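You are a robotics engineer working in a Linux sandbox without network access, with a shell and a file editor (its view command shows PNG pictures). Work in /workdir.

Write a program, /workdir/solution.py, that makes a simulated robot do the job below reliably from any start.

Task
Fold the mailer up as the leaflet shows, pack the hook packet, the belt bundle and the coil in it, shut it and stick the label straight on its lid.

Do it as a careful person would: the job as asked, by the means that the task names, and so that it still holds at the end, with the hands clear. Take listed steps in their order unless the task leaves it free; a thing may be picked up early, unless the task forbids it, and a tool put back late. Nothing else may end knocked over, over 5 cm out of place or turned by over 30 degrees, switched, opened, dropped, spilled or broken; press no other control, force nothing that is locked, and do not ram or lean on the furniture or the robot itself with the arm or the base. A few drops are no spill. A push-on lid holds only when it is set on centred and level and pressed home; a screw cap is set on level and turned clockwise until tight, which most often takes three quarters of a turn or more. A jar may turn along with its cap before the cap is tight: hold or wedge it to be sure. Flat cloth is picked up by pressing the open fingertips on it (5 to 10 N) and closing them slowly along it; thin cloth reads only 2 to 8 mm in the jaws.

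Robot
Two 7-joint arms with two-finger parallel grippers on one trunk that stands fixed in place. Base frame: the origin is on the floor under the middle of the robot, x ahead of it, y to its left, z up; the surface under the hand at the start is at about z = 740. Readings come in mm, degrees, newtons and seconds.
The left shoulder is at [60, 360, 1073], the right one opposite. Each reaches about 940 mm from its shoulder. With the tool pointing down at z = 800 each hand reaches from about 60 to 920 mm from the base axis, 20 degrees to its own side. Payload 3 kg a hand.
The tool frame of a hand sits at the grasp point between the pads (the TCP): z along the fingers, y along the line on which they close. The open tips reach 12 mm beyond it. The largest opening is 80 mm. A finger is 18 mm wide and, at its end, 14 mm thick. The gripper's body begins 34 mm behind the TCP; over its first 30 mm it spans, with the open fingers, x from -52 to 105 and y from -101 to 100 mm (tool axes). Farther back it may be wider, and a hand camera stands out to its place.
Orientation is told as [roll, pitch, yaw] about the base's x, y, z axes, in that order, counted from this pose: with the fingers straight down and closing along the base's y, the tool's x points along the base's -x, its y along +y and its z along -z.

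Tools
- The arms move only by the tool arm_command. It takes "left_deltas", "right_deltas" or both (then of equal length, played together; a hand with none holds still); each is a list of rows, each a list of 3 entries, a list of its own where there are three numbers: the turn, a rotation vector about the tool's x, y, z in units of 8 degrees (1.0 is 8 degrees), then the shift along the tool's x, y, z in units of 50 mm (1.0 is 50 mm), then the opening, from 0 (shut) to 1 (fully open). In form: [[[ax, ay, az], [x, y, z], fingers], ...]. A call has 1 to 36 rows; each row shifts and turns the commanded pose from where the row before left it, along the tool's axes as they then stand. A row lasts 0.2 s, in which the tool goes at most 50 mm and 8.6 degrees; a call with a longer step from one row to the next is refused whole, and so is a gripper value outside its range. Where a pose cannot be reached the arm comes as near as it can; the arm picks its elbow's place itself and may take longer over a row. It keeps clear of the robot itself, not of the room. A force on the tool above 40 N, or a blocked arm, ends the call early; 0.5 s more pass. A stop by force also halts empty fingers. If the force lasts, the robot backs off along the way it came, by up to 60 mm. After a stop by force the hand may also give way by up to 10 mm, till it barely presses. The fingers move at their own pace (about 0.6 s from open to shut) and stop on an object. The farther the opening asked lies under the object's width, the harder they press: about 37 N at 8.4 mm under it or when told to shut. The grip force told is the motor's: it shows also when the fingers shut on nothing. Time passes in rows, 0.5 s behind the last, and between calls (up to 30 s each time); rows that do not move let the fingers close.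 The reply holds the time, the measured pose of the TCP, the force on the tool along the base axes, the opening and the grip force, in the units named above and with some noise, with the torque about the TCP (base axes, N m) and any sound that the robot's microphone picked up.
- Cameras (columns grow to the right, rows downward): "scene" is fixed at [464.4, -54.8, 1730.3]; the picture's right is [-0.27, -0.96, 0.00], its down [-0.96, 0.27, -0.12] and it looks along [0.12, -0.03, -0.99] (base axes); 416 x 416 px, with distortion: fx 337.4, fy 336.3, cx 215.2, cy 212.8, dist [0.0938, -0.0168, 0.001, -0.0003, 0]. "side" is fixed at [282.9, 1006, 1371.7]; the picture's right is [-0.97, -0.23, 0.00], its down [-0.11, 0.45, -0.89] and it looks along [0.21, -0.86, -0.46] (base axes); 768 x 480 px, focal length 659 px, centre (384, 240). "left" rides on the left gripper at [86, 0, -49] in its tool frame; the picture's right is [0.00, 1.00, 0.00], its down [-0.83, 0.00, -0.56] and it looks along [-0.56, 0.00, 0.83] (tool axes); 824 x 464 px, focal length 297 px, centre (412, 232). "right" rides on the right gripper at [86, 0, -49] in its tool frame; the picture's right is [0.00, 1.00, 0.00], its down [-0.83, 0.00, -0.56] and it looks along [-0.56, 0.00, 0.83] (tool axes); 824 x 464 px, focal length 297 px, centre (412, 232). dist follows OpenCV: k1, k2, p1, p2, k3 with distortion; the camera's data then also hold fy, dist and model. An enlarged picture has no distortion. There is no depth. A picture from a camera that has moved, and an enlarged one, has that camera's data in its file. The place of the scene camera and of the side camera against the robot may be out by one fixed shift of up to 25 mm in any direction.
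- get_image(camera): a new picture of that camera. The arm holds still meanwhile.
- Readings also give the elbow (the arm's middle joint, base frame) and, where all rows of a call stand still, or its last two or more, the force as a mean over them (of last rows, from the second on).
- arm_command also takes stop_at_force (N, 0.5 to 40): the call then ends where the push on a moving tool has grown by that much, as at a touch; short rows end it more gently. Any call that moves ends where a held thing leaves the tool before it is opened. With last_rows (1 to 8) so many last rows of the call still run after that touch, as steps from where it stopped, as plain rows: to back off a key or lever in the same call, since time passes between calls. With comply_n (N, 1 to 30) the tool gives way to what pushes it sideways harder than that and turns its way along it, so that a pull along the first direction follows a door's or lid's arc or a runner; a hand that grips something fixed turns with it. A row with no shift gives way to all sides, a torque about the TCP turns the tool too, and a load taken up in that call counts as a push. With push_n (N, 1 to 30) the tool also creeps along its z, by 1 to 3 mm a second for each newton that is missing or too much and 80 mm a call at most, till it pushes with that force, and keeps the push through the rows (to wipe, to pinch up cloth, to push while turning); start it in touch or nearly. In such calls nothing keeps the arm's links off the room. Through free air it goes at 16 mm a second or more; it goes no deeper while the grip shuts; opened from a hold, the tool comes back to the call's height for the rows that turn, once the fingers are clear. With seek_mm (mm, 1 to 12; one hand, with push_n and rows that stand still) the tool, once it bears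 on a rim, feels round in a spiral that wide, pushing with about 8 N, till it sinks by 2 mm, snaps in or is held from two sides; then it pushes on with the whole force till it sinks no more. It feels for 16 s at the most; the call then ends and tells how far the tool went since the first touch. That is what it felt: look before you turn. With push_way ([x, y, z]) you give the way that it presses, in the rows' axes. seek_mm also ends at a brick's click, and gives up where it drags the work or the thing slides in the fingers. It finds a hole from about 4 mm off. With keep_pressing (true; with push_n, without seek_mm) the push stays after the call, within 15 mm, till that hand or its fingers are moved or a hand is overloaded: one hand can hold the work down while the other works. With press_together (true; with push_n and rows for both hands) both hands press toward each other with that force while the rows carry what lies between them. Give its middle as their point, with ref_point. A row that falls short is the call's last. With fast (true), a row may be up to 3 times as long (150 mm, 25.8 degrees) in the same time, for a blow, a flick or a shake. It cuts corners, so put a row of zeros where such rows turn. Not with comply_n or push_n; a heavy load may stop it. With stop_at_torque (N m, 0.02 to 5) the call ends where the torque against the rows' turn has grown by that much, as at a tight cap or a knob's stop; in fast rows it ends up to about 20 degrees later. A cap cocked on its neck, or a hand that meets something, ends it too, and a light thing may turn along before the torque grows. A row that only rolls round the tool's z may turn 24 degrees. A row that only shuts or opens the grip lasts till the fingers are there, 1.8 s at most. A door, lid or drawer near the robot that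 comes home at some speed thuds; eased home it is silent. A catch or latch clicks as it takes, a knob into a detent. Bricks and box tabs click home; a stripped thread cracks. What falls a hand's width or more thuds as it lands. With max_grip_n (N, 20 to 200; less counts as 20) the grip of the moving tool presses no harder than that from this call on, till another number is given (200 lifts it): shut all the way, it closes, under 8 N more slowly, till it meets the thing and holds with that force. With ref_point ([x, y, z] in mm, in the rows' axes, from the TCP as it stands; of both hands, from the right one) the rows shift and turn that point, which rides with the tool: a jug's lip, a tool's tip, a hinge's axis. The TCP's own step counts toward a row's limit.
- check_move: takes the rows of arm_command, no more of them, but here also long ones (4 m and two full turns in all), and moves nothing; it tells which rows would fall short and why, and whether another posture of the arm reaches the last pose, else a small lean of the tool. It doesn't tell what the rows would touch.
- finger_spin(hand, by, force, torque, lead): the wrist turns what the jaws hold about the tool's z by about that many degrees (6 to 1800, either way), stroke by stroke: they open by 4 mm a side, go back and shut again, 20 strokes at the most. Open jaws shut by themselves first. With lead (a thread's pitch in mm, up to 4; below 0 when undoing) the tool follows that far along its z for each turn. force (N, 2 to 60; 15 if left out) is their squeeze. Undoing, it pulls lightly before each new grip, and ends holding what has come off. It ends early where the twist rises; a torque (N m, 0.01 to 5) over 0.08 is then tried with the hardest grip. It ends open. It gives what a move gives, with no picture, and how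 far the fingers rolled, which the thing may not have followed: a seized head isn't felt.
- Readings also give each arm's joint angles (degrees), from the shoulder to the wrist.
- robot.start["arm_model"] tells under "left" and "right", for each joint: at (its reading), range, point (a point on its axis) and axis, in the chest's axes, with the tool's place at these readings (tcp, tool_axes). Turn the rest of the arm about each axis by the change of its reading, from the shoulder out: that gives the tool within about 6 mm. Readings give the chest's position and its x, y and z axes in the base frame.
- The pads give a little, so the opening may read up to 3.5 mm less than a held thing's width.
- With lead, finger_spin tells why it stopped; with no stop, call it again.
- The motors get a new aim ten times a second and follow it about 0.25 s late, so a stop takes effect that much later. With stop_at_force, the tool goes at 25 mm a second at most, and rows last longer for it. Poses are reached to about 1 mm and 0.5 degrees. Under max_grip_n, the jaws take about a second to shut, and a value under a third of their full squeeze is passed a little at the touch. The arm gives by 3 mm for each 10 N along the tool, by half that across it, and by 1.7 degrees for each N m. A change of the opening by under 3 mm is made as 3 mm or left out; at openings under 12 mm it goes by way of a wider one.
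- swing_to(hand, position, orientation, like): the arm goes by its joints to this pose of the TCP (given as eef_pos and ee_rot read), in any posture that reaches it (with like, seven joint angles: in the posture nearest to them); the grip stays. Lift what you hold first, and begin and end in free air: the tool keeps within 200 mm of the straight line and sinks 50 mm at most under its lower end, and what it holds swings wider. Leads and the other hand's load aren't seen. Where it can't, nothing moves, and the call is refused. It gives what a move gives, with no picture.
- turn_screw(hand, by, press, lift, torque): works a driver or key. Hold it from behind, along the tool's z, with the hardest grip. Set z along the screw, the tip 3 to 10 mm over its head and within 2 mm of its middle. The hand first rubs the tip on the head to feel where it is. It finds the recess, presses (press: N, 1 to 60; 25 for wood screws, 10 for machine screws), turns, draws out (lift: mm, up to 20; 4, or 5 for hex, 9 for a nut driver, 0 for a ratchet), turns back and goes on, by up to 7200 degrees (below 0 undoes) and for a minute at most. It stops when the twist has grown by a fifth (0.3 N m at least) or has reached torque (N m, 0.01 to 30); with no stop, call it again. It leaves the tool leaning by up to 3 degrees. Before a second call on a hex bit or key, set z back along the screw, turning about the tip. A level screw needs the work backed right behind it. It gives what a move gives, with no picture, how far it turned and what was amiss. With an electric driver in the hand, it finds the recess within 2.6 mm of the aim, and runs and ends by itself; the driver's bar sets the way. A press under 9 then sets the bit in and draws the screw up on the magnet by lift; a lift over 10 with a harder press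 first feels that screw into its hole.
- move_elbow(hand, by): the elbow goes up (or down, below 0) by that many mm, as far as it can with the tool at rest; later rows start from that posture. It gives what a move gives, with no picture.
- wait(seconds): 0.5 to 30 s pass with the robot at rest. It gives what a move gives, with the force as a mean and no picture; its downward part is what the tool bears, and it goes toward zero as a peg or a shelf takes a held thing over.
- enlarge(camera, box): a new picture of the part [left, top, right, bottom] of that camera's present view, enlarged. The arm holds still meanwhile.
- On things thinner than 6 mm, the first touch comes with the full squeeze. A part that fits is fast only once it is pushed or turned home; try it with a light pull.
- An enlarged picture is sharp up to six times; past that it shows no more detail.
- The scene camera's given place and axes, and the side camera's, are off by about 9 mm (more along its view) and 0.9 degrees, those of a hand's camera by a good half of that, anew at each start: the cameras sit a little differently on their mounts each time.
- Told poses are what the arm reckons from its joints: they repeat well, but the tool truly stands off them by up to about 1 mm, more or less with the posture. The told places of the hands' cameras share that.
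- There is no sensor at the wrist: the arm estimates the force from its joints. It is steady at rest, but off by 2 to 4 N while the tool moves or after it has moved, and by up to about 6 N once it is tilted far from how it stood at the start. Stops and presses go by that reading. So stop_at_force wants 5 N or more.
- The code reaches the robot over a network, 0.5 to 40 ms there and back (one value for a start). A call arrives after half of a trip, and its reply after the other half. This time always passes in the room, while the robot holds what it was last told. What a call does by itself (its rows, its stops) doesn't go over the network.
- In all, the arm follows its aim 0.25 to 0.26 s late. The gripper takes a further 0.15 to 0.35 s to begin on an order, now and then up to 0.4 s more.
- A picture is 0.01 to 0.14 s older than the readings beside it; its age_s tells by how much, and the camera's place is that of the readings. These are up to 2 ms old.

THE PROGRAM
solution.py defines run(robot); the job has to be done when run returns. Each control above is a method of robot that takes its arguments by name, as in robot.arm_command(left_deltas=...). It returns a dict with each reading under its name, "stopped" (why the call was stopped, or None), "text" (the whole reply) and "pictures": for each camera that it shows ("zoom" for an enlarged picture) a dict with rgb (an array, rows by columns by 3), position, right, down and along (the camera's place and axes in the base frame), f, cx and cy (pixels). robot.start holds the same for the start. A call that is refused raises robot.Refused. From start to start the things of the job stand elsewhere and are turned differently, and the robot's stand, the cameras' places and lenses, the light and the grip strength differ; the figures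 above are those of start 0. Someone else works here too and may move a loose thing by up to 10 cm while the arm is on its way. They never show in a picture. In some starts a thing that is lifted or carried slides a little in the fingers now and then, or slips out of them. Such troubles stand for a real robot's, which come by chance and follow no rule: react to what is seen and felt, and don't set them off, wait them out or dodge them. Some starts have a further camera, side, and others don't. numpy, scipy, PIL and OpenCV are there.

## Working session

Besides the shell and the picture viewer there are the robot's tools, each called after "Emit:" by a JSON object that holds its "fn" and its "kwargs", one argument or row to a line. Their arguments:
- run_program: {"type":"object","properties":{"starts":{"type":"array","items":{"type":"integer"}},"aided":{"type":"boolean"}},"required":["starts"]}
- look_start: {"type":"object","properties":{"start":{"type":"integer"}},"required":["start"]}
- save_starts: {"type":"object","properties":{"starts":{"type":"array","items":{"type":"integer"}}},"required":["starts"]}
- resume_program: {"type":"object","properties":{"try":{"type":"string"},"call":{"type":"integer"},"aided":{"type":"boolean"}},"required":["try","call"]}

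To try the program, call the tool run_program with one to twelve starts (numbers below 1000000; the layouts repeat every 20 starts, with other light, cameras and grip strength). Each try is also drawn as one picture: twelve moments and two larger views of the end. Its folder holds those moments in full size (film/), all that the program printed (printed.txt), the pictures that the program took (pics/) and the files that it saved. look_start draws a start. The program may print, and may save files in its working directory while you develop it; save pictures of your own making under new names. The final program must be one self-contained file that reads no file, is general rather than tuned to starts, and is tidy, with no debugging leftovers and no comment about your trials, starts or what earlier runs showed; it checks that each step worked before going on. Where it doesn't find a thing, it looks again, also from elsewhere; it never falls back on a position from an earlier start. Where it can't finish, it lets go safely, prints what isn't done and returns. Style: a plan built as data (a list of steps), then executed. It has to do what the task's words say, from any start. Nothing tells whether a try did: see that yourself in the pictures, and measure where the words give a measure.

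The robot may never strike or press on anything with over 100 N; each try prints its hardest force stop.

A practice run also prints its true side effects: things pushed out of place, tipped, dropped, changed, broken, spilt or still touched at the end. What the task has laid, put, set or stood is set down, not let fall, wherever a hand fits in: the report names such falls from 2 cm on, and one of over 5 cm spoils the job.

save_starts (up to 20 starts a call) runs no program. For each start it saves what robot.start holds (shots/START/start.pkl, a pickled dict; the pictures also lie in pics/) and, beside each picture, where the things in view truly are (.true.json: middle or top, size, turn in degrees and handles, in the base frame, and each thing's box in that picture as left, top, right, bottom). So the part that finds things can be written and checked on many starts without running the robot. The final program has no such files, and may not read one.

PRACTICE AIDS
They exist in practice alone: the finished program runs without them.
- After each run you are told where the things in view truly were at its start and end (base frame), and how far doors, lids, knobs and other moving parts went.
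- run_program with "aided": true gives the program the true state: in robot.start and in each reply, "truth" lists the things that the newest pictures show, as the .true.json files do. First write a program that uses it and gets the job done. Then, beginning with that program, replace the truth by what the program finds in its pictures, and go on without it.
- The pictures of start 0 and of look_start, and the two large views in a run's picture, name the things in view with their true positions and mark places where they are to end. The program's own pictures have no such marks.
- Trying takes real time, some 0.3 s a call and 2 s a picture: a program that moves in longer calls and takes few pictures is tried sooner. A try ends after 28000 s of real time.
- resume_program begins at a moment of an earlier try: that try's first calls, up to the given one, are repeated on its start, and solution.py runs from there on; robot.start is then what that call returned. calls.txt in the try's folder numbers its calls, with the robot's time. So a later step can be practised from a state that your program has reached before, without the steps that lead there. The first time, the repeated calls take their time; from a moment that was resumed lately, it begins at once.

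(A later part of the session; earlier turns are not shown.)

```bash
cd /workdir && sed -n 392,500p src/e_steps.py; ls runs/108_start154/pics | grep png | sed -n '/^4[0-5]/p' | tr '\n' ' '; echo; ls runs/108_start155/pics | grep png | sed -n '/^4[0-5]/p' | tr '\n' ' '; cat dev/tile.py; cat dev/e10.py
```

```text
# ---------------------------------------------------------------- the label

LABEL_PLACE = (20.0, 1.5, BOX_HEIGHT)   # right of the middle of the lid, as on the leaflet
BEND = -15.0         # counted from the label's middle: the line about which its free end bends up
BELOW = 12.0         # the fingertips pinch the free end this far from that line


def label_way(frame, roll, finger, v, z, lean, gap, up=0.0, rows=3):
    """The right hand on the label's middle line, rolled about the line on which its fingers close."""
    way = finger_way(frame, finger, (0, v, z), tool(0, lean, -90), gap, up, rows)
    return replace(way, axes=way.axes @ about_y(roll))


def find_label(job):
    """The label's frame as seen from close by; if it is not where it was, it is sought from farther off."""
    def seen_from(way):
        return job.eyes.label(job.views({RIGHT: way}), job.edge)

    for _ in range(3):
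        before, seen = job.label, seen_from(lookout(job.label, (0, 0, 0), 0, 30, 200))
        if seen and norm(seen.origin - before.origin) < 25:
            return seen
        around = level(*before.origin[:2], 0, LABEL_HEIGHT)
        for camera in (-90, 180, -10):
            seen = seen or seen_from(lookout(around, (0, 0, 0), camera, 20, 340))
        if not seen:
            break
        job.label = seen
    raise Failed("there is no label on the feeder")


def peel_label(job):
    """Bends the label's free end up with one finger, pinches it and peels it off; gives the hand's roll."""
    arms, eyes, label, lean = job.arms, job.eyes, find_label(job), 28
    pinch = (BEND, 0) + (BELOW + TIP) * ray(90 + lean)
    ready = pinch + 8 * ray(180 + lean)
    short = np.clip(job.label_slid - 13, 0, 7)   # keeps the finger off the feeder if less of the label stands out
    roll = min((0, 15, 25, 35, 45), key=lambda roll: cramp(RIGHT, label_way(label, roll, NEAR, -58, 30, lean, 46, TIP)))

    def way(v, z, gap=46, rows=3):
        return label_way(label, roll, NEAR, v, z, lean, gap, TIP, rows)

    arms.work({RIGHT: [way(-45, 60, rows=1), way(-58, 30, rows=1), Way(rows=2)]})
    arms.work({RIGHT: [way(v - short, z) for v, z in ((-58, 12), (-58, -7), (-44, -7), (-44, 0), (-42.5, 8), (-40, 15))]
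                      + [way(-36, 19.5), way(*ready)]})
    arms.work({RIGHT: [way(*ready, gap) for gap in (38, 31, 24, 16)] + [Way(rows=2)]})
    arms.work({RIGHT: [Way(gap=gap, rows=2) for gap in (8, 0)] + [Way(rows=4)]})
    arms.work({RIGHT: [way(-14, 43, 0, 4), way(2, 68, 0, 4), way(30, 120, 0, 6)]})
    left_behind = eyes.label([eyes.view(RIGHT)], job.edge)
    if left_behind and norm(left_behind.origin - label.origin) < 45:
        job.label_slid += label.local(left_behind.origin)[1]
        raise Failed("the label is still on the feeder")
    return roll


def hanging(lid, roll, tilt, lean, above=0, gap=0, rows=3):
    """The hand that holds the label at a tilt, with its far end over the place where it belongs."""
    v, z = (45, above) + (44.5 - BEND) * ray(180 - tilt)
    return label_way(lid, roll, NEAR, v, z, lean, gap, -BELOW, rows)


def lay_label(job, lid, roll):
    """Sets the label's far end on the lid, swings it down, and holds it there to free the glued finger."""
    arms, way = job.arms, partial(hanging, lid, roll)

    def holding(z, gap, rows):
        return label_way(lid, roll, FAR, BEND + 25, z, -6, gap, rows=rows)

    arms.work({RIGHT: [way(51, 45, 8), Way(rows=2)] + [way(*tilts) for tilts in (
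        (51, 45), (40, 45), (30, 42), (20, 30), (10, 12), (2, 0), (-4, -6))] + [Way(rows=3)]})
    lower = arms.bear_down(RIGHT, 3.5).point[2] - way(-4, -6).point[2]
    arms.send({RIGHT: [way(-4, -6, lower, gap, 2) for gap in (0, 8, 16, 24)] + [Way(rows=2)]})
    arms.work({RIGHT: [holding(-4, 24, 6)]})
    arms.work({RIGHT: [holding(-4, gap, 2) for gap in range(28, 68, 4)]})
    arms.travel({RIGHT: [holding(45, 64, 1)]})


def dab_label(job, lid):
    """Presses the label on from end to end."""
    for v in np.linspace(37, -37, 6):
        above, down = (lid.way((0, v, z), tool(-90), 20, rows=rows) for z, rows in ((7, 2), (-6, 6)))
        job.arms.work({RIGHT: [above, down, above]})
    job.arms.travel({RIGHT: [lid.way((0, 0, 100), tool(-90), OPEN)]})


def stick_label(job):
    arms, frame = job.arms, job.mailer.frame
    job.settle(["lid", "flap"])
    arms.visit({LEFT: lookout(frame, (0, 0, 45), 180, 58, 560)})
    roll = peel_label(job)
    arms.travel({RIGHT: [label_way(frame.moved(240, 0, 0), roll, NEAR, 50, 200, 0, 0)]})
    frame = job.hover(RIGHT, lambda frame: hanging(frame.moved(*LABEL_PLACE), roll, 51, 45, 40, rows=1))
    lid = frame.moved(*LABEL_PLACE)
    lay_label(job, lid, roll)
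    dab_label(job, lid)


def look_at_label(job):
    job.look()
    lid = job.mailer.frame.moved(*LABEL_PLACE)
    found = job.eyes.label_on(job.views({RIGHT: lookout(lid, (0, 0, 0), 0, 15, 240)}), lid)
    job.labelled = found is not None and abs(found[2]) < 5
401_left.png 402_right.png 406_right.png 413_right.png 416_left.png 432_left.png 433_right.png 435_right.png 439_right.png 441_right.png 443_right.png 446_right.png 448_left.png 449_right.png 451_right.png 455_right.png 457_right.png 459_right.png 
401_left.png 402_right.png 406_right.png 413_right.png 417_left.png 418_right.png 420_right.png 424_right.png 431_right.png 434_left.png 452_left.png 453_right.png 455_right.png import sys,glob,numpy as np
from PIL import Image
# tile.py cols width names... (names inside the newest run, or paths)
import os
run=os.environ.get('RUN') or sorted(glob.glob('/workdir/runs/*'),key=os.path.getmtime)[-1]
cols=int(sys.argv[1]); w=int(sys.argv[2]); fs=[]
for n in sys.argv[3:]:
    fs+= sorted(glob.glob(n)) if n.startswith('/') else sorted(glob.glob(f'{run}/{n}.png'))
from PIL import ImageDraw
ims=[]
for f in fs:
    i=Image.open(f).convert('RGB'); i=i.resize((w,int(i.height*w/i.width)),Image.LANCZOS); ImageDraw.Draw(i).text((3,3),os.path.basename(f)[:-4],fill=(255,0,0)); ims.append(i)
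rows=[ims[i:i+cols] for i in range(0,len(ims),cols)]
H=[max(i.height for i in r) for r in rows]
o=Image.new('RGB',(cols*w,sum(H)))
for k,r in enumerate(rows):
    for j,i in enumerate(r): o.paste(i,(j*w,sum(H[:k])))
o.save('/workdir/dev/t.png'); print(run,len(fs),o.size)
def label_from_hand(job):
    arms=job.arms; p,A=arms.pose(RIGHT)
    def res(x):
        w=label_way(level(x[0],x[1],x[2],LABEL_HEIGHT),x[3],NEAR,-58,30,28,46,TIP)
        return np.r_[w.point-p,100*Rotation.from_matrix(w.axes@A.T).as_rotvec()]
    s=least_squares(res,[572,-390,-60,0]); log('fit',s.x,np.round(s.fun,2))
    return level(*s.x[:3],LABEL_HEIGHT),min((0,15,25,35,45),key=lambda r:abs(r-s.x[3]))
def shot(job,R,what):
    job.arms.picture('right'); t=R.truth.get('label'); log('   ',what,t and (t['centre'],t['yaw'],t['tilt'],t.get('size')))
def peel_test(job,R):
    arms=job.arms; label,roll=label_from_hand(job); lean=28
    pinch = (BEND, 0) + (BELOW + TIP) * ray(90 + lean); ready = pinch + 8 * ray(180 + lean); short=0
    def way(v, z, gap=46, rows=3): return label_way(label, roll, NEAR, v, z, lean, gap, TIP, rows)
    w=way(-58,30); arms.aim[RIGHT]=(w.point,w.axes); arms.gap[RIGHT]=46
    shot(job,R,'start')
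    arms.work({RIGHT: [way(v - short, z) for v, z in ((-58, 12), (-58, -7), (-44, -7), (-44, 0), (-42.5, 8), (-40, 15))] + [way(-36, 19.5), way(*ready)]})
    shot(job,R,'ready')
    arms.work({RIGHT: [way(*ready, gap) for gap in (38, 31, 24, 16)] + [Way(rows=2)]})
    shot(job,R,'16')
    arms.work({RIGHT: [Way(gap=gap, rows=2) for gap in (8, 0)] + [Way(rows=4)]})
    shot(job,R,'shut')
    for w in (way(-14, 43, 0, 4), way(2, 68, 0, 4), way(30, 120, 0, 6)):
        arms.work({RIGHT:[w]}); shot(job,R,'up')
def shove(job,R,label,to):
    arms=job.arms
    def w(v,z,rows=3): return label.way((0,v,z),tool(0,0,-90),0,at=(0,14*np.sign(tool(0,0,-90)[1,1]),TIP),rows=rows)
    arms.work({RIGHT:[w(-55,30),w(-52,-4),Way(rows=3)]})
    arms.work({RIGHT:[w(-46,-4),w(to,-4,8),Way(rows=2)]}); shot(job,R,'shoved')
    arms.work({RIGHT:[w(to-15,-6,5),w(to-25,30)]}); shot(job,R,'left')
def true_label(R):
    t=R.truth['label']; return level(*t['centre'][:2],t['yaw'],LABEL_HEIGHT)
def peel_once(job,R,label,roll,short=0):
    arms=job.arms; lean=28
    pinch = (BEND, 0) + (BELOW + TIP) * ray(90 + lean); ready = pinch + 8 * ray(180 + lean)
    def way(v, z, gap=46, rows=3): return label_way(label, roll, NEAR, v, z, lean, gap, TIP, rows)
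    arms.work({RIGHT: [way(-45, 60, rows=1), way(-58, 30, rows=1), Way(rows=2)]})
    arms.work({RIGHT: [way(v - short, z) for v, z in ((-58, 12), (-58, -7), (-44, -7), (-44, 0), (-42.5, 8), (-40, 15))] + [way(-36, 19.5), way(*ready)]})
    shot(job,R,'ready')
    arms.work({RIGHT: [way(*ready, gap) for gap in (38, 31, 24, 16)] + [Way(rows=2)]})
    arms.work({RIGHT: [Way(gap=gap, rows=2) for gap in (8, 0)] + [Way(rows=4)]})
    shot(job,R,'shut')
    arms.work({RIGHT: [way(-14, 43, 0, 4), way(2, 68, 0, 4), way(30, 120, 0, 6)]}); shot(job,R,'up')
def drag_test(job,R):
    arms=job.arms; label,roll=label_from_hand(job)
    w=label_way(label,roll,NEAR,-58,30,28,46,TIP); arms.aim[RIGHT]=(w.point,w.axes); arms.gap[RIGHT]=46
    shove(job,R,label,-22)
    def tip(v,z,rows=3): return label.way((0,v,z),tool(0,0,-90),0,rows=rows)
    arms.work({RIGHT:[tip(35,30),tip(35,4),tip(35,-1.5,4),Way(rows=2)]}); shot(job,R,'pressed')
    arms.work({RIGHT:[tip(11,-1.5,12),Way(rows=2)]}); shot(job,R,'dragged')
    arms.work({RIGHT:[tip(11,40)]}); shot(job,R,'off')
    peel_once(job,R,true_label(R),roll)
def after_shut(job,R):
    arms=job.arms; label=level(572.89,-389.64,-60.147,LABEL_HEIGHT); roll=0; lean=28
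    def way(v, z, gap=46, rows=3): return label_way(label, roll, NEAR, v, z, lean, gap, TIP, rows)
    ready = (BEND, 0) + (BELOW + TIP) * ray(90 + lean) + 8 * ray(180 + lean)
    w=way(*ready,16); arms.aim[RIGHT]=(w.point,w.axes); arms.gap[RIGHT]=0
    log('width',arms.width(RIGHT)); shot(job,R,'shut')
    arms.work({RIGHT: [way(-14, 43, 0, 4), way(2, 68, 0, 4), way(30, 120, 0, 6)]}); shot(job,R,'up')
    if R.truth['label']['centre'][2]>830: return
    def tip(v,z,rows=3): return label.way((0,v,z),tool(0,0,-90),0,rows=rows)
    arms.work({RIGHT:[tip(35,30),tip(35,4),tip(35,-1,4),Way(rows=2)]}); shot(job,R,'pressed')
    arms.work({RIGHT:[tip(11,-1,12),Way(rows=2)]}); shot(job,R,'dragged')
    arms.work({RIGHT:[tip(11,40)]}); shot(job,R,'off')
    peel_once(job,R,true_label(R),roll)
def just_look(job,R):
    log('width',job.arms.width(RIGHT),job.arms.pose(RIGHT)[0]); shot(job,R,'now')
def cycles(plan):
  def f(job,R):
    arms=job.arms; label0,roll=label_from_hand(job); lean=28
    w=label_way(label0,roll,NEAR,-58,30,28,46,TIP); arms.aim[RIGHT]=(w.point,w.axes); arms.gap[RIGHT]=46
    pinch = (BEND, 0) + (BELOW + TIP) * ray(90 + lean)
    def at():
        t=R.truth['label']
        if t['at']!=R.last['time']: arms.picture('right'); t=R.truth['label']
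        return '(%.0f,%.0f,t%d)'%(*label0.local(t['centre'])[1:],t['tilt'])
    for back,dv,dz,late in plan:
        label=label0.moved(0,dv,dz); ready = pinch + back * ray(180 + lean)
        def way(v, z, gap=46, rows=3): return label_way(label, roll, NEAR, v, z, lean, gap, TIP, rows)
        arms.work({RIGHT: [way(v, z) for v, z in ((-58, 12), (-58, -7), (-44, -7), (-44, 0), (-42.5, 8), (-40, 15))] + [way(-36, 19.5), way(*ready)]})
        a=at()
        gaps=list(np.linspace(46,16,13)[1:])+[16]*(2+late); told=[46]*late+gaps
        arms.work({RIGHT: [replace(way(*ready,g,1),gap=t) for g,t in zip(gaps,told)]})
        b=at()
        arms.work({RIGHT: [way(-45,19,16),way(-60,19,16),way(-60,19,46)]})
        log('CYCLE',back,dv,dz,late,a,b,c:=at())
        if label0.local(R.truth['label']['centre'])[1]>5: return
  return f
def cycles2(plan):
  def f(job,R):
    arms=job.arms; label0,roll=label_from_hand(job); lean=28
    w=label_way(label0,roll,NEAR,-58,30,28,46,TIP); arms.aim[RIGHT]=(w.point,w.axes); arms.gap[RIGHT]=46
    pinch = (BEND, 0) + (BELOW + TIP) * ray(90 + lean)
    def at():
        t=R.truth['label']
        if t['at']!=R.last['time']: arms.picture('right'); t=R.truth['label']
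        return '(%.0f,%.0f,t%d)'%(*label0.local(t['centre'])[1:],t['tilt'])
    def tip(v,z,rows=1): return label0.way((0,v,z),tool(0,0,-90),0,rows=rows)
    for back,dv,dz,late in plan:
        label=label0.moved(0,dv,dz); ready = pinch + 8 * ray(180 + lean); steep=pinch + back * ray(180 + lean)
        def way(v, z, gap=46, rows=3): return label_way(label, roll, NEAR, v, z, lean, gap, TIP, rows)
        arms.work({RIGHT: [way(v, z) for v, z in ((-58, 12), (-58, -7), (-44, -7), (-44, 0), (-42.5, 8), (-40, 15))] + [way(-36, 19.5), way(*ready)]+[way(*steep,rows=5)]*(back<8)})
        a=at()
        gaps=list(np.linspace(46,16,13)[1:])+[16]*(2+late); told=[46]*late+gaps
        arms.work({RIGHT: [replace(way(*steep,g,1),gap=t) for g,t in zip(gaps,told)]})
        b=at()
        arms.work({RIGHT: [way(*ready,16),Way(rows=2),Way(gap=8,rows=3)]})
        c=at()
        arms.work({RIGHT: [way(-45,19,16),way(-60,19,16)]})
        log('CYCLE',back,dv,dz,late,a,b,c,at())
        if abs(label0.local(R.truth['label']['centre'])[1])>4: return
        if not c.endswith('t0)') or c.startswith('(2'):
            arms.work({RIGHT:[tip(-40,25)]+[tip(v,z,r) for v in (12,-7) for z,r in ((5,2),(-2,4),(5,1))]+[tip(-30,30),way(-58,30,rows=1)]})
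        else: arms.work({RIGHT:[way(-60,19,46),Way(rows=2)]})
  return f
VAR=[(0,0,2),(0,0,3),(-1,0,1),(1,0,2),(0,-1,2),(0,1,2),(1,1,0),(-1,-1,0)]
def push_out(job,R):
    arms=job.arms; label=level(572.89,-389.64,-60.147,LABEL_HEIGHT); roll=0; lean=28
    def way(v, z, gap=46, rows=3): return label_way(label, roll, NEAR, v, z, lean, gap, TIP, rows)
    ready = (BEND, 0) + (BELOW + TIP) * ray(90 + lean) + 8 * ray(180 + lean)
    w=way(*ready,16); arms.aim[RIGHT]=(w.point,w.axes); arms.gap[RIGHT]=0
    arms.work({RIGHT: [way(-14, 43, 0, 4), way(2, 68, 0, 4), way(30, 120, 0, 6)]}); shot(job,R,'up')
    A=tool(0,2,-90)
    def tip(v,z,rows=3): return label.way((0,v,z),A,0,at=(0,-14*np.sign(A[1,1]),TIP),rows=rows)
    arms.work({RIGHT:[tip(74,30),tip(74,3),tip(74,-3,5),Way(rows=3)]}); shot(job,R,'down')
    z=-3+arms.give(RIGHT)[2]-0.6; log('z',z)
    arms.work({RIGHT:[tip(74,z,2),tip(71,z,4)]})
    for v in (64,57,50,44):
        arms.work({RIGHT:[tip(v,z,12)]}); shot(job,R,'pushed %.1f'%arms.give(RIGHT)[2])
    arms.work({RIGHT:[tip(47,3),tip(47,40)]}); shot(job,R,'off')
    now=true_label(R)
    slid=label.local(now.origin)[1]
    if slid>20: return
    def dab(v,z,rows=3): return now.way((0,v,z),tool(0,0,-90),0,rows=rows)
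    arms.work({RIGHT:[dab(v,z,r) for v in (30,5) for z,r in ((6,2),(-3,5),(6,1))]+[dab(5,40)]}); shot(job,R,'dabbed')
    peel_once(job,R,true_label(R),roll,np.clip(slid-13,0,7))
def cycles3(plan,**opt):
  def f(job,R):
    arms=job.arms; label0,roll=label_from_hand(job); lean=28
    w=label_way(label0,roll,NEAR,-58,30,28,46,TIP); arms.aim[RIGHT]=(w.point,w.axes); arms.gap[RIGHT]=46
    pinch = (BEND, 0) + (BELOW + TIP) * ray(90 + lean)
    def at():
        t=R.truth['label']
        if t['at']!=R.last['time']: arms.picture('right'); t=R.truth['label']
        return '(%.0f,%.0f,t%d)'%(*label0.local(t['centre'])[1:],t['tilt'])
    def tip(v,z,rows=1): return label0.way((0,v,z),tool(0,0,-90),0,rows=rows)
    for dv,dz in plan:
        label=label0.moved(0,dv,dz); ready = pinch + 8 * ray(180 + lean); seen=[]
        def way(v, z, gap=46, rows=3): return label_way(label, roll, NEAR, v, z, lean, gap, TIP, rows)
        arms.send({RIGHT: [way(v, z) for v, z in ((-58, 12), (-58, -7), (-44, -7), (-44, 0), (-42.5, 8), (-40, 15))] + [way(-36, 19.5), way(*ready)]},**opt)
        seen.append(at())
        for gap in (31,16):
            arms.work({RIGHT:[Way(gap=gap),Way(rows=2),way(*ready,gap,4)]}); seen.append(at()+'w%.0f'%arms.width(RIGHT))
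        arms.work({RIGHT: [Way(gap=6),Way(rows=2)]}); c=at()
        arms.work({RIGHT: [way(-45,19,16),way(-60,19,16),way(-60,19,46)]})
        log('CYCLE',dv,dz,*seen,c,at())
        if abs(label0.local(R.truth['label']['centre'])[1])>4: return
        if not c.endswith('t0)'):
            arms.work({RIGHT:[tip(-40,25)]+[tip(v,z,r) for v in (12,-7) for z,r in ((5,2),(-2,4),(5,1))]+[tip(-30,30),way(-58,30,rows=1)]})
  return f
V3=[(0,1),(0,0),(-1,0),(1,0),(0,-1),(1,1),(-1,-1),(-2,0),(2,0),(0,2),(0,-2),(-1,1),(1,-1),(0,0)]
```

```bash
cd /workdir && cat src/a_motion.py
```

```text
"""Folds a die-cut mailer, packs three things in it, shuts it and labels it."""
import re
from contextlib import suppress
from dataclasses import dataclass, field, replace
from functools import partial
from itertools import groupby, product
from typing import Callable

import cv2
import numpy as np
from scipy.optimize import least_squares
from scipy.spatial.transform import Rotation

LEFT, RIGHT = -1, 1
HANDS = {LEFT: "left", RIGHT: "right"}
UP = np.array([0.0, 0.0, 1.0])
TIP = 12.0           # the fingertips reach this far beyond the TCP
OPEN = 80.0          # largest opening
NEAR, FAR = -1, 1
CAMERA, CAMERA_AXIS = np.array([86.0, 0.0, -49.0]), np.array([-0.56, 0.0, 0.83])
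TOOL_DOWN = np.diag([-1.0, 1.0, -1.0])
CAMERA_MIDDLE = {LEFT: 125.0, RIGHT: 235.0}   # middle of the wrist's range, as the heading of the hand's camera
ELBOW_UP = (10, -12, 0, 136, 15, 54, -45)     # joint angles of either arm as it looks at the work place
ELBOW_OUT = (-65, 65, 85, 135, -50, 88, -45)
ELBOW_IN = (70, 55, -80, 135, 45, 85, -45)
SHOULDERS = {side: np.array([60.0, -360.0 * side, 1073.0]) for side in HANDS}
BENCH = 740.3
JOLT, SNAP, BLOCKED = "passed its limit", "left the tool", "was blocked"   # words in the reasons for a stop


class Failed(Exception):
    """A step did not come off."""


# ---------------------------------------------------------------- geometry

def turn(vector):
    """The rotation matrix of a rotation vector in degrees."""
    return Rotation.from_rotvec(np.asarray(vector, float), degrees=True).as_matrix()


def turn_of(matrix):
    return Rotation.from_matrix(matrix).as_rotvec(degrees=True)


def about_x(angle):
    return turn([angle, 0, 0])


def about_y(angle):
    return turn([0, angle, 0])


def about_z(angle):
    return turn([0, 0, angle])


def ray(angle):
    return np.array([np.cos(np.radians(angle)), np.sin(np.radians(angle))])


def heading(vector):
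    return np.degrees(np.arctan2(vector[1], vector[0]))


def wrap(angle, period=360.0):
    return (angle + period / 2) % period - period / 2


def norm(vector):
    return np.linalg.norm(vector, axis=-1)


def tool(camera, lean=0.0, toward=0.0):
    """Tool axes: fingers down, the camera standing out at one heading, the hand's top leaning toward another."""
    return turn([*(lean * ray(toward + 90)), 0]) @ about_z(camera + 180) @ TOOL_DOWN


def split_tool(axes, side):
    """Tool axes as [lean about x, lean about y, camera heading], the heading within that wrist's range."""
    normal = np.cross(UP, -axes[:, 2])
    lean = normal / max(norm(normal), 1e-9) * np.degrees(np.arctan2(norm(normal), -axes[2, 2]))
    camera = heading((turn(lean).T @ axes)[:, 0])
    return np.array([*lean[:2], CAMERA_MIDDLE[side] + wrap(camera - CAMERA_MIDDLE[side])])


def join_tool(parts):
    return turn([*parts[:2], 0]) @ tool(parts[2])


@dataclass
class Way:
    """A waypoint of one hand: TCP, tool axes, opening in mm; what is None stays as it is."""
    point: np.ndarray = None
    axes: np.ndarray = None
    gap: float = None
    rows: int = 1

    def back(self, distance):
        """This waypoint drawn back along the fingers."""
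        return replace(self, point=self.point - distance * self.axes[:, 2])


@dataclass
class Frame:
    """A place with axes of its own."""
    origin: np.ndarray
    axes: np.ndarray

    @property
    def yaw(self):
        return heading(self.axes[:, 0])

    def point(self, local):
        return np.asarray(local, float) @ self.axes.T + self.origin

    def local(self, point):
        return (np.asarray(point, float) - self.origin) @ self.axes

    def moved(self, *shift):
        return Frame(self.point(shift), self.axes)

    def turned(self, rotation, pivot):
        """This frame after a rotation about a point, both told in its own axes."""
        return Frame(self.point(np.subtract(pivot, rotation @ pivot)), self.axes @ rotation)

    def way(self, local, axes, gap=None, at=(0, 0, TIP), rows=1):
        """The waypoint that brings the tool's point `at` to a place in this frame."""
        axes = self.axes @ axes
        return Way(self.point(local) - axes @ np.asarray(at, float), axes, gap, rows)

    def carrying(self, way, goal, rows=1):
        """Where a waypoint that rides with this frame comes when the frame moves to a goal."""
        return goal.way(self.local(way.point), self.axes.T @ way.axes, at=(0, 0, 0), rows=rows)


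def level(x, y, yaw, height=0.0):
    """A level frame on or above the bench."""
    return Frame(np.array([x, y, BENCH + height]), about_z(yaw))


def cramp(side, way):
    """By how many mm the wrist would come nearer to its shoulder than the bent elbow likes."""
    x, y, z = (SHOULDERS[side] - way.point) @ way.axes
    return max(0.0, 228 - np.hypot(np.hypot(x, y) - 88, z + 207))


def uncramped(side, way):
    """The waypoint with the hand's top leaning away from the shoulder as far as the arm needs."""
    if way.point is None or way.axes is None:
        return way
    outward = ray(heading(way.point - SHOULDERS[side]) + 90)
    ways = (replace(way, axes=turn([*(lean * outward), 0]) @ way.axes) for lean in range(40))
    return next((leaning for leaning in ways if not cramp(side, leaning)), way)


def lookout(frame, target, camera, tilt, distance):
    """The waypoint from which the hand's camera, tilted off the vertical toward a heading, looks at a target."""
    return frame.way(target, tool(camera, 34 - tilt, camera + 180), OPEN, at=CAMERA + distance * CAMERA_AXIS)


def finger_way(frame, finger, local, axes, gap, up=0.0, rows=1):
    """Places the inner face of the finger on the side -1 or 1 of the frame's second axis, `up` above its tip."""
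    return frame.way(local, axes, gap, at=(0, finger * np.sign(axes[1, 1]) * gap / 2, TIP - up), rows=rows)


# ---------------------------------------------------------------- arms

def eased(length, top, gentle):
    """Shares of a stretch for its rows: short steps at both ends, none over `top`."""
    count = 1
    while True:
        rank = np.minimum(np.arange(count) + 1.4, np.arange(count)[::-1] + 1.0)
        steps = np.minimum(top, gentle * rank ** 1.2)
        if steps.sum() >= length:
            return np.cumsum(steps) / steps.sum()
        count += 1


class Arms:
    """Moves the hands through waypoints given in the base frame."""

    def __init__(self, robot):
        self.robot = robot
        self.last = dict(robot.start)
        self.aim = {side: self.pose(side) for side in HANDS}
        self.gap = {side: min(OPEN, self.width(side)) for side in HANDS}
        self.clicks = 0

    def note(self, reply):
        self.last.update(reply)
        self.clicks += sum(line.count("click") for line in reply["text"].splitlines() if line.startswith("heard"))
        return reply

    def read(self, side, name):
        return np.array(self.last[f"{HANDS[side]}_{name}"], float)

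    def pose(self, side):
        axes = Rotation.from_euler("xyz", self.read(side, "ee_rot"), degrees=True).as_matrix()
        return self.read(side, "eef_pos"), axes @ TOOL_DOWN

    def tip(self, side):
        point, axes = self.pose(side)
        return point + TIP * axes[:, 2]

    def width(self, side):
        return float(self.read(side, "width"))

    def give(self, side):
        """How far the hand is pushed off its aim."""
        return self.pose(side)[0] - self.aim[side][0]

    def miss(self, side):
        """How far the hand stands from its aim, in mm; a degree counts as a millimetre."""
        (point, axes), (aim, aim_axes) = self.pose(side), self.aim[side]
        return max(norm(point - aim), norm(turn_of(axes.T @ aim_axes)))

    def poses(self, paths):
        """The (TCP, axes, opening) of each row for each hand; the hands reach their n-th waypoints together."""
        now = {side: (*self.aim[side], self.gap[side]) for side in paths}
        rows = {side: [] for side in paths}
        for index in range(max(map(len, paths.values()))):
            legs, length, least = {}, 0.0, 1
            for side, path in paths.items():
                way = path[index] if index < len(path) else Way()
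                point, axes, _ = now[side]
                now[side] = tuple(old if new is None else new
                                  for old, new in zip(now[side], (way.point, way.axes, way.gap)))
                parts = split_tool(axes, side)
                change = split_tool(now[side][1], side) - parts
                legs[side] = (point, now[side][0] - point, parts, change)
                length = max(length, norm(legs[side][1]), 5.6 * np.hypot(norm(change[:2]), change[2]))
                least = max(least, way.rows)
            shares = eased(length, 40.0, 12.0)
            if len(shares) < least:
                shares = np.arange(1, least + 1) / least
            for side, (point, shift, parts, change) in legs.items():
                rows[side] += [(point + k * shift, join_tool(parts + k * change), now[side][2]) for k in shares]
        return rows

    def play(self, rows, **options):
        """Sends rows of poses in one call; gives the reason if it was stopped."""
        for side, poses in rows.items():
            options[f"{HANDS[side]}_deltas"] = deltas = []
            for point, axes, gap in poses:
                before, before_axes = self.aim[side]
                deltas.append([(turn_of(before_axes.T @ axes) / 8).tolist(),
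                               (before_axes.T @ (point - before) / 50).tolist(), float(np.clip(gap / OPEN, 0, 1))])
                self.aim[side], self.gap[side] = (point, axes), gap
        stopped = self.note(self.robot.arm_command(**options))["stopped"]
        if stopped:
            self.aim = {side: self.pose(side) for side in HANDS}
        return stopped

    def lost_touch(self, stopped):
        """Whether a stop only tells that something has left fingers that stand apart."""
        return SNAP in stopped and any(f"{HANDS[side]} hand" in stopped and self.gap[side] > 20 for side in HANDS)

    def send(self, paths, despite=(), **options):
        """Plays the paths, going on a few times after stops of the given kinds; gives the reason if it ends early."""
        rows, resumed = self.poses(paths), 0
        while count := max(map(len, rows.values())):
            resting = {side: [(*self.aim[side], self.gap[side])] * count for side in HANDS}
            stopped = self.play({side: poses[:36] for side, poses in rows.items()}, **options)
            if not stopped:
                rows = {side: poses[36:] for side, poses in rows.items()}
            elif resumed < (10 if self.lost_touch(stopped) else 3 * any(kind in stopped for kind in despite)):
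                rows, done, resumed = {**resting, **rows}, int(re.search(r"row (\d+)", stopped)[1]), resumed + 1
                rejoin = self.poses({side: [Way(*poses[done - 1], rows=4)] for side, poses in rows.items()})
                rows = {side: rejoin[side] + poses[done:] for side, poses in rows.items()}
            else:
                return stopped
        return None

    def work(self, paths, despite=(JOLT,)):
        """A move that touches things on its way; card that snaps over may jolt the hand."""
        stopped = self.send(paths, despite)
        if stopped:
            raise Failed(stopped)

    def travel(self, paths):
        """A move that ends in free air, where the hands have to arrive."""
        self.work({side: [uncramped(side, way) for way in path] for side, path in paths.items()}, despite=())
        goals = {side: Way(*self.aim[side]) for side in paths}
        for attempt in range(3):
            late = [side for side in paths if self.miss(side) > 1.8]
            if not late:
                return
            if attempt:
                self.aim.update({side: self.pose(side) for side in late})
            self.work({side: [goals[side], Way()] for side in late}, despite=())
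        if any(self.miss(side) > 4 for side in paths):
            raise Failed("a hand did not get where it was sent")

    def swing(self, side, posture):
        """Goes to the hand's aim by the joints, in the posture nearest to the given one."""
        point, axes = self.aim[side]
        angles = Rotation.from_matrix(axes @ TOOL_DOWN).as_euler("xyz", degrees=True)
        with suppress(self.robot.Refused):
            self.note(self.robot.swing_to(hand=HANDS[side], position=point.tolist(),
                                          orientation=angles.tolist(), like=list(posture)))

    def visit(self, ways):
        """Goes to waypoints high over the bench; an arm that has wound itself up swings there anew."""
        ways = {side: uncramped(side, way) for side, way in ways.items()}
        self.send({side: [way, Way()] for side, way in ways.items()})
        for side, way in ways.items():
            if norm(self.pose(side)[0] - way.point) > 15:
                self.aim[side] = (way.point, way.axes)
                self.swing(side, ELBOW_UP)
                self.aim[side] = self.pose(side)

    def bear_down(self, side, give=5.5):
        """Lowers a hand until its arm gives by so many mm, at about 3 N each; returns the pose in which it rests."""
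        for _ in range(4):
            missing = give - self.give(side)[2]
            if missing < 1:
                break
            self.work({side: [Way(self.aim[side][0] - missing * UP, rows=4)]})
        return Way(self.aim[side][0] + give * UP, self.aim[side][1])

    def take(self, side, way):
        """Comes in along the fingers and shuts them on card."""
        self.travel({side: [way.back(80), way]})
        self.work({side: [Way(gap=20, rows=3), Way(gap=0, rows=5)]})
        self.check_grip(side)

    def check_grip(self, side):
        if self.width(side) < 1.2:
            raise Failed("there is no card in the fingers")

    def leave(self, side, gap=30, distance=70):
        """Opens the fingers and draws them back."""
        self.work({side: [Way(gap=gap, rows=4)]})
        self.travel({side: [Way(*self.aim[side]).back(distance)]})

    def wait(self, seconds):
        self.note(self.robot.wait(seconds=seconds))

    def picture(self, camera):
        return self.note(self.robot.get_image(camera=camera))["pictures"][camera]
```

```bash
cd /workdir && RUN=/workdir/runs/108_start154 python3 dev/tile.py 2 700 pics/406_right pics/413_right pics/416_left pics/433_right && cp dev/t.png dev/t154.png; RUN=/workdir/runs/108_start155 python3 dev/tile.py 2 700 pics/406_right pics/413_right pics/424_right pics/431_right pics/434_left pics/455_right && cp dev/t.png dev/t155.png; grep -n "def label" -A42 src/c_vision.py | head -120
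```

```text
/workdir/runs/108_start154 4 (1400, 788)
/workdir/runs/108_start155 6 (1400, 1182)
294:    def label(self, views, front):
295-        """The frame of the label on its feeder, the second axis pointing away from its free end."""
296-        light = merged([view.from_above(view.level, BENCH + LABEL_HEIGHT) for view in views])
297-        in_reach = (GRID[..., 0] > front) & (norm(GRID - SHOULDERS[RIGHT][:2]) < 790)
298-        evidence = np.where(in_reach, np.clip((light - 0.6) / 0.25, -1, 1), 0).astype(np.float32)
299-        parts = [([rectangle(30, 45)], 1), ([rectangle(52, 11) + np.array([0, 59])], -1),
300-                 *[([rectangle(10, 25) + np.array([side * 43, 13])], -1) for side in HANDS]]
301-        *start, agreement = best_match(evidence, parts, range(-180, 180, 6))
302-        values, share = fit_edges(views, [view.level - 0.3 for view in views], LABEL,
303-                                  lambda trial: [level(*trial, LABEL_HEIGHT)], start, [8, 8, 6], (10, 6, 4, 2.5))
304-        return level(*values, LABEL_HEIGHT) if agreement > 0.4 and share > 0.45 else None
305-
306:    def label_on(self, views, lid):
307-        """The label's u, v and turn against a frame on the lid; None if it is not there."""
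308-        def place(values):
309-            return [Frame(lid.point((*values[:2], 0)), lid.axes @ about_z(values[2]))]
310-
311-        values, share = fit_edges(views, [1 - view.tint(CARD_COLOUR) for view in views], LABEL, place,
312-                                  np.zeros(3), [8, 8, 6], (12, 8, 4, 2.5))
313-        return values if share > 0.5 else None
314-
315-    def bare(self, views):
316-        """The map of where nothing lies on the bench."""
317-        return np.any([view.from_above(view.shows_bench(), BENCH) > 0.5 for view in views], axis=0)
318-
319-    def front_edge(self, views):
320-        """The x of the bench's edge toward the robot."""
321-        bench = merged([view.from_above(view.shows_bench() | view.shows(CARD_COLOUR), BENCH) for view in views])
322-        profile = np.nan_to_num(merged(bench.T[abs(GRID[0, :, 1]) < 250]))
323-        gain = np.cumsum(profile - 0.5)
324-        return GRID[np.argmin(gain[:len(gain) // 2]), 0, 0] + CELL / 2
325-
326-    def back_limit(self, views, blank, items):
327-        """The x at which the leaflet's foot begins, told by the brown of its drawings."""
328-        brown = np.uint8(np.any([view.from_above(view.shows(CARD_COLOUR), BENCH) > 0.5 for view in views], axis=0))
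329-        for corners, slab in zip(BLANK.corners, blank.slabs()):
330-            cells = (slab.point(corners)[:, :2] - GRID[0, 0]) / CELL
331-            hull = cv2.convexHull(np.round(cells[:, ::-1]).astype(np.int32))
332-            cv2.polylines(cv2.fillConvexPoly(brown, hull, 0), [hull], True, 0, 7)
333-        for frame in items:
334-            brown[norm(GRID - frame.origin[:2]) < 80] = 0
335-        drawn = cv2.morphologyEx(brown, cv2.MORPH_OPEN, np.ones((5, 5), np.uint8)) > 0
336-        return np.min(GRID[drawn & (GRID[..., 0] > 660) & (abs(GRID[..., 1]) < 400), 0], initial=GRID[-1, 0, 0]) - 30
```

View /workdir/dev/t154.png

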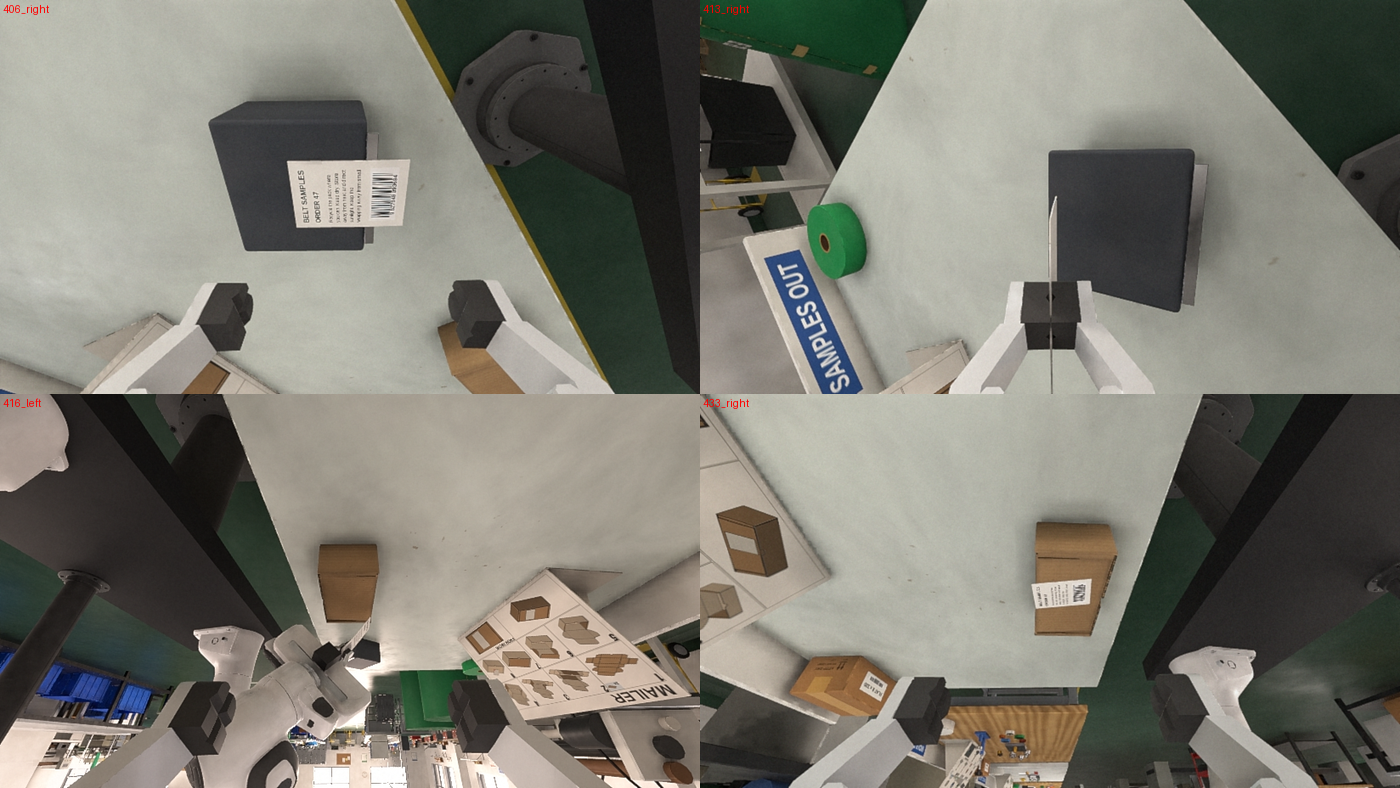

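View /workdir/dev/t155.png

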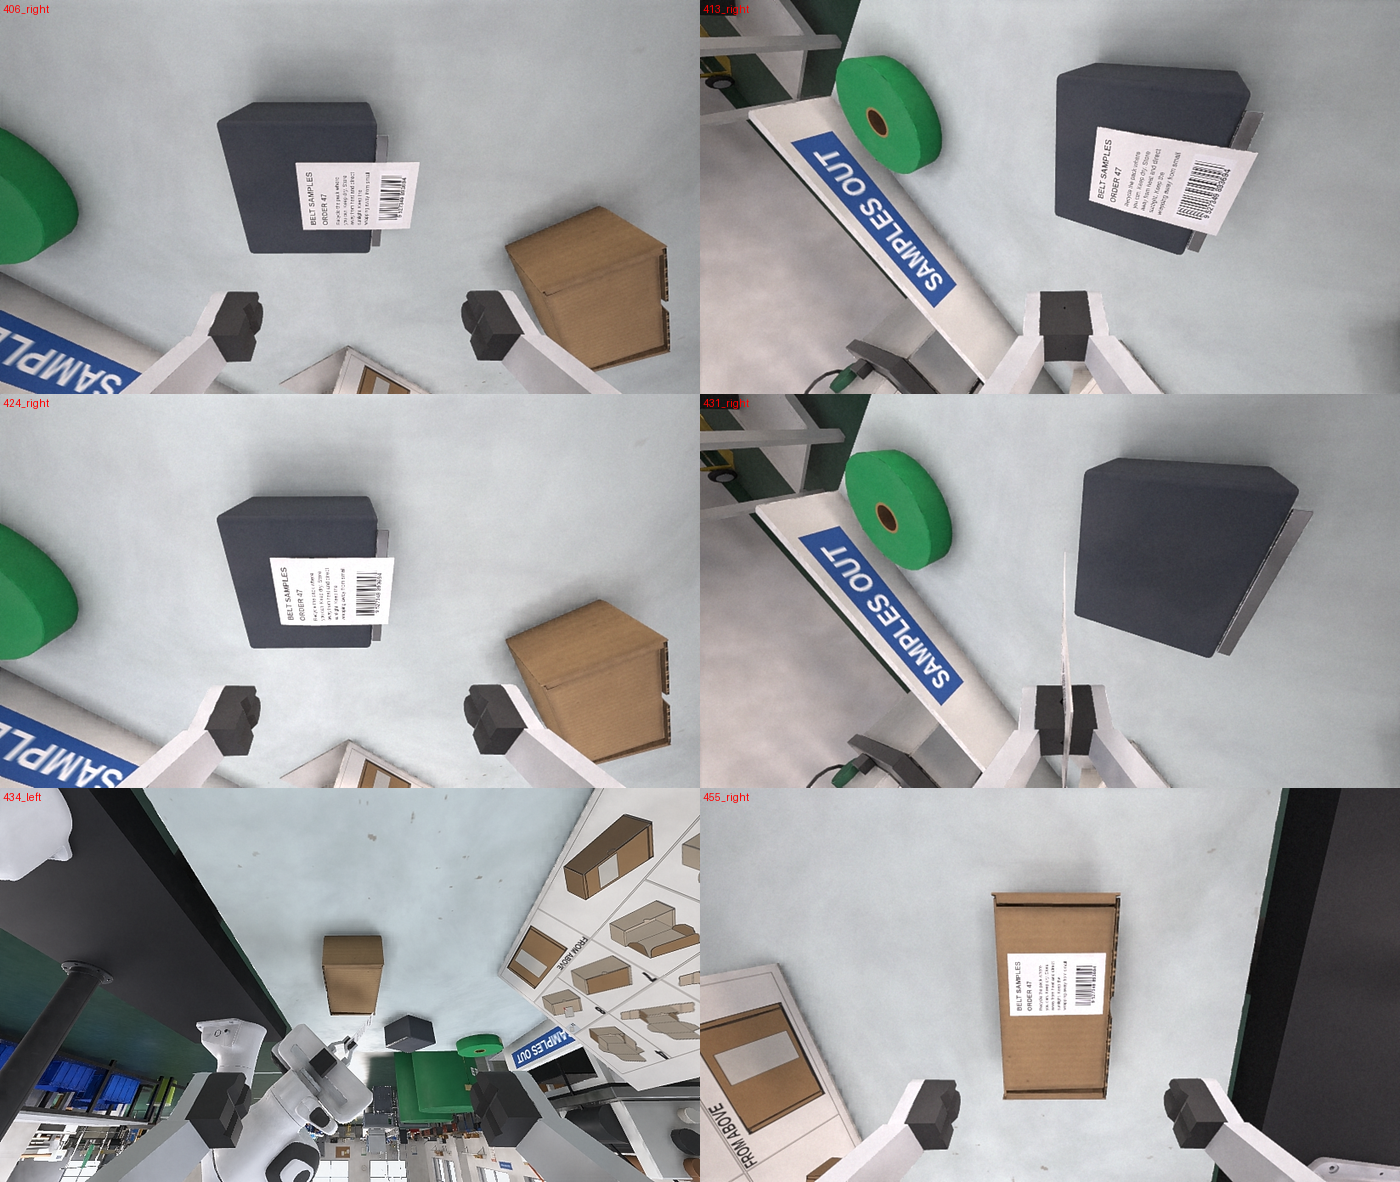

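```bash
cd /workdir && sed -n 1,175p src/c_vision.py
```

```text
# ---------------------------------------------------------------- pictures

CELL = 2.5           # of the maps of the bench, in mm
GRID = np.stack(np.meshgrid(np.arange(150, 1050, CELL), np.arange(-750, 750, CELL), indexing="ij"), axis=-1)
SMALL = 3            # outlines are compared in pictures shrunk by this much


def box_points(*spans):
    return np.stack(np.meshgrid(*[np.linspace(low, high, 4) for low, high in spans]), axis=-1).reshape(-1, 3)


def hand_parts(gap):
    """The fingers, body and camera of a hand as clouds of points in its tool frame."""
    finger = [box_points((-10, 10), (gap / 2 - 1, gap / 2 + 15), (-7, 13)),
              box_points((-11, 11), (gap / 2 + 2, gap / 2 + 27), (-36, -5))]
    return finger + [part * [1, -1, 1] for part in finger] + [
        box_points((-32, 32), (-103, 103), (-102, -34)),
        box_points((-55, 55), (-55, 55), (-300, -45)),
        box_points((60, 106), (-16, 16), (-130, -35))]


class View:
    """A picture from a hand's camera, balanced so that the bench is white."""

    def __init__(self, picture, side, cast, mount, robot_parts):
        self.side, self.focal, self.centre = side, picture["f"], np.array([picture["cx"], picture["cy"]]) - 0.5
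        axes = np.column_stack([picture[name] for name in ("right", "down", "along")])
        self.told = Frame(np.array(picture["position"], float), Rotation.from_matrix(axes).as_matrix())
        self.remount(mount)
        rgb = np.asarray(picture["rgb"], np.float32) / cast
        if "dist" in picture:
            lens = np.array([[self.focal, 0, self.centre[0]], [0, picture["fy"], self.centre[1]], [0, 0, 1]])
            square = np.where(np.diag([0, 1, 0]), self.focal, lens)
            rgb = cv2.undistort(rgb, lens, np.array(picture["dist"]), None, square)
        smooth = cv2.GaussianBlur(rgb, (0, 0), 1.0)
        self.chroma = smooth / (smooth.sum(axis=-1, keepdims=True) + 1e-3) - 1 / 3
        white = np.percentile(smooth.mean(axis=-1)[norm(self.chroma) < 0.04], 80)
        self.rgb = (rgb / white).astype(np.float32)
        self.level = (smooth.mean(axis=-1) / white).astype(np.float32)
        self.clear = 1 - self.covered(robot_parts, 1)

    def remount(self, mount):
        """Corrects the camera's place by a shift and a rotation vector in its own axes."""
        self.frame = Frame(self.told.point(mount[:3]), self.told.axes @ turn(mount[3:]))

    def project(self, points):
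        local = self.frame.local(points)
        return self.centre + self.focal * local[..., :2] / np.maximum(local[..., 2:], 1.0)

    def hull(self, points):
        """The outline in the picture of what lies ahead of the camera of a convex cloud."""
        points = points[self.frame.local(points)[:, 2] > 15]
        return cv2.convexHull(self.project(points).astype(np.float32))[:, 0] if len(points) > 2 else np.empty((0, 2))

    def covered(self, clouds, shrink):
        mask = np.zeros(np.array(self.level.shape) // shrink, np.uint8)
        for hull in filter(len, map(self.hull, clouds)):
            cv2.fillConvexPoly(mask, np.round(((hull + 0.5) / shrink - 0.5) * 16).astype(np.int32), 1, shift=4)
        return mask

    def shows(self, colour):
        """Which pixels have this colour."""
        hue = np.array(colour) - 1 / 3
        share = self.chroma @ hue / (hue @ hue)
        astray = norm(self.chroma - share[..., None] * hue) / norm(hue)
        return (share > 0.55) & (share < 2.0) & (astray < 0.4 * share) & (self.level > 0.12)

    def shows_item(self, item):
        return self.shows(item.colour) & ~self.shows(CARD_COLOUR)

    def shows_bench(self):
        return (norm(self.chroma) < 0.04) & (self.level > 0.55)

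    def tint(self, colour):
        """How much of this colour each pixel holds; what is grey holds none."""
        hue = np.array(colour) - 1 / 3
        return (self.rgb @ (hue / (hue @ hue) / 2)).astype(np.float32)

    def sample(self, image, pixels):
        """The picture's values at these pixels; not a number outside it and where the robot is in the way."""
        image = np.where(self.clear, image, np.nan).astype(np.float32)
        return cv2.remap(image, pixels.astype(np.float32), None, cv2.INTER_LINEAR, borderValue=np.nan)

    def from_above(self, image, z):
        """The picture as a map of the level z."""
        return self.sample(image, self.project(np.insert(GRID, 2, z, axis=-1)))


def merged(maps):
    """The mean of several maps where any of them has a value."""
    count = np.isfinite(maps).sum(axis=0)
    return np.where(count > 0, np.nansum(maps, axis=0) / np.maximum(count, 1), np.nan).astype(np.float32)


def blobs(mask):
    """The outlines of the patches of a map, with gaps such as a printed band closed."""
    joined = cv2.morphologyEx(np.uint8(mask), cv2.MORPH_CLOSE, np.ones((11, 11), np.uint8))
    return cv2.findContours(joined, cv2.RETR_EXTERNAL, cv2.CHAIN_APPROX_NONE)[0]


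def best_match(evidence, parts, yaws):
    """Slides and turns a pattern over a map; gives x, y, yaw and the agreement of the part that agrees least.

    Each part is a list of outlines and the sign that the map should have within them."""
    half = int(max(norm(np.vstack(outlines)).max() for outlines, _ in parts) / CELL) + 1

    def agreement(outlines, sign, yaw):
        mask = np.zeros((2 * half + 1, 2 * half + 1), np.float32)
        for outline in outlines:
            cells = np.array(outline) @ about_z(yaw)[:2, :2].T / CELL + half
            cv2.fillPoly(mask, [np.round(cells[:, ::-1]).astype(np.int32)], sign)
        return cv2.filter2D(np.nan_to_num(evidence), -1, mask / abs(mask).sum(), borderType=cv2.BORDER_CONSTANT)

    best = (-np.inf,)
    for yaw in yaws:
        score = np.min([agreement(*part, yaw) for part in parts], axis=0)
        cell = np.unravel_index(score.argmax(), score.shape)
        best = max(best, (score[cell], *GRID[cell], yaw))
    return (*best[1:], best[0])


# ---------------------------------------------------------------- fitting outlines

def silhouette(view, body, slabs):
    """The rim points that lie on the body's outline in a view: their numbers, pixels and outward normals."""
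    pixels = view.project(body.rim_points(slabs))
    ahead = view.project(body.rim_points(slabs, 1.0)) - pixels
    across = ahead[:, ::-1] * [1, -1] / np.maximum(norm(ahead), 1e-6)[:, None]
    normals = np.stack([across, -across])
    probes = pixels + np.multiply.outer([0.1, 2.0, 4.0], normals)
    free = np.ones(probes.shape[:-1], bool)
    for index, (corners, slab) in enumerate(zip(body.corners, slabs)):
        if body.dark_edges:
            face = body.thickness * (slab.local(view.frame.origin)[2] > 0)
            corners = corners[corners[:, 2] == face]
            free &= (body.owner != index) | (body.rim[:, 2] == face)
        hull = view.hull(slab.point(corners))
        if len(hull) > 2:
            outward = (np.roll(hull, -1, axis=0) - hull)[:, ::-1] * [1, -1]
            free &= (probes @ outward.T > (hull * outward).sum(axis=1)).any(axis=-1)
    way, numbers = np.nonzero(free.all(axis=0))
    return numbers, pixels[numbers], normals[way, numbers]


def find_edges(view, signal, pixels, normals, reach):
    """How far along each normal the signal falls off; gives that, which points could be seen, and which had an edge."""
    steps = np.arange(-reach - 2, reach + 2.1, 0.5)
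    profile = view.sample(signal, pixels[:, None] + steps[:, None] * normals[:, None])
    seen = np.isfinite(profile).all(axis=1)
    profile = np.nan_to_num(profile)
    inside, outside, steps = profile[:, :-6], profile[:, 6:], steps[3:-3]
    fall, rows = inside - outside, np.arange(len(pixels))
    at = 1 + np.argmax((fall * (outside < 0.6 * inside) / (1 + 0.5 * (steps / reach) ** 2))[:, 1:-1], axis=1)
    before, peak, after = (fall[rows, at + k] for k in (-1, 0, 1))
    offset = steps[at] + 0.5 * np.clip((after - before) / np.maximum(4 * peak - 2 * before - 2 * after, 1e-6), -1, 1)
    return offset, seen, seen & (peak > 0.17) & (outside[rows, at] < 0.6 * inside[rows, at])


def fit_edges(views, signals, body, place, start, spread, reaches=(8, 4, 2.5)):
    """Adjusts values until the body's outline lies on the edges in the views.

    place(values) gives the body's slabs, and spread how far each value is likely to be from its start.
    Gives the values and the share of the visible outline that lies on an edge."""
    values = start = np.array(start, float)
    for reach in reaches:
        slabs, targets, visible = place(values), [], 0
        for view, signal in zip(views, signals):
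            numbers, pixels, normals = silhouette(view, body, slabs)
            if len(numbers):
                offset, seen, found = find_edges(view, signal, pixels, normals, reach)
                visible += seen.sum()
                targets.append((view, numbers[found], normals[found], ((pixels * normals).sum(axis=1) + offset)[found]))
```

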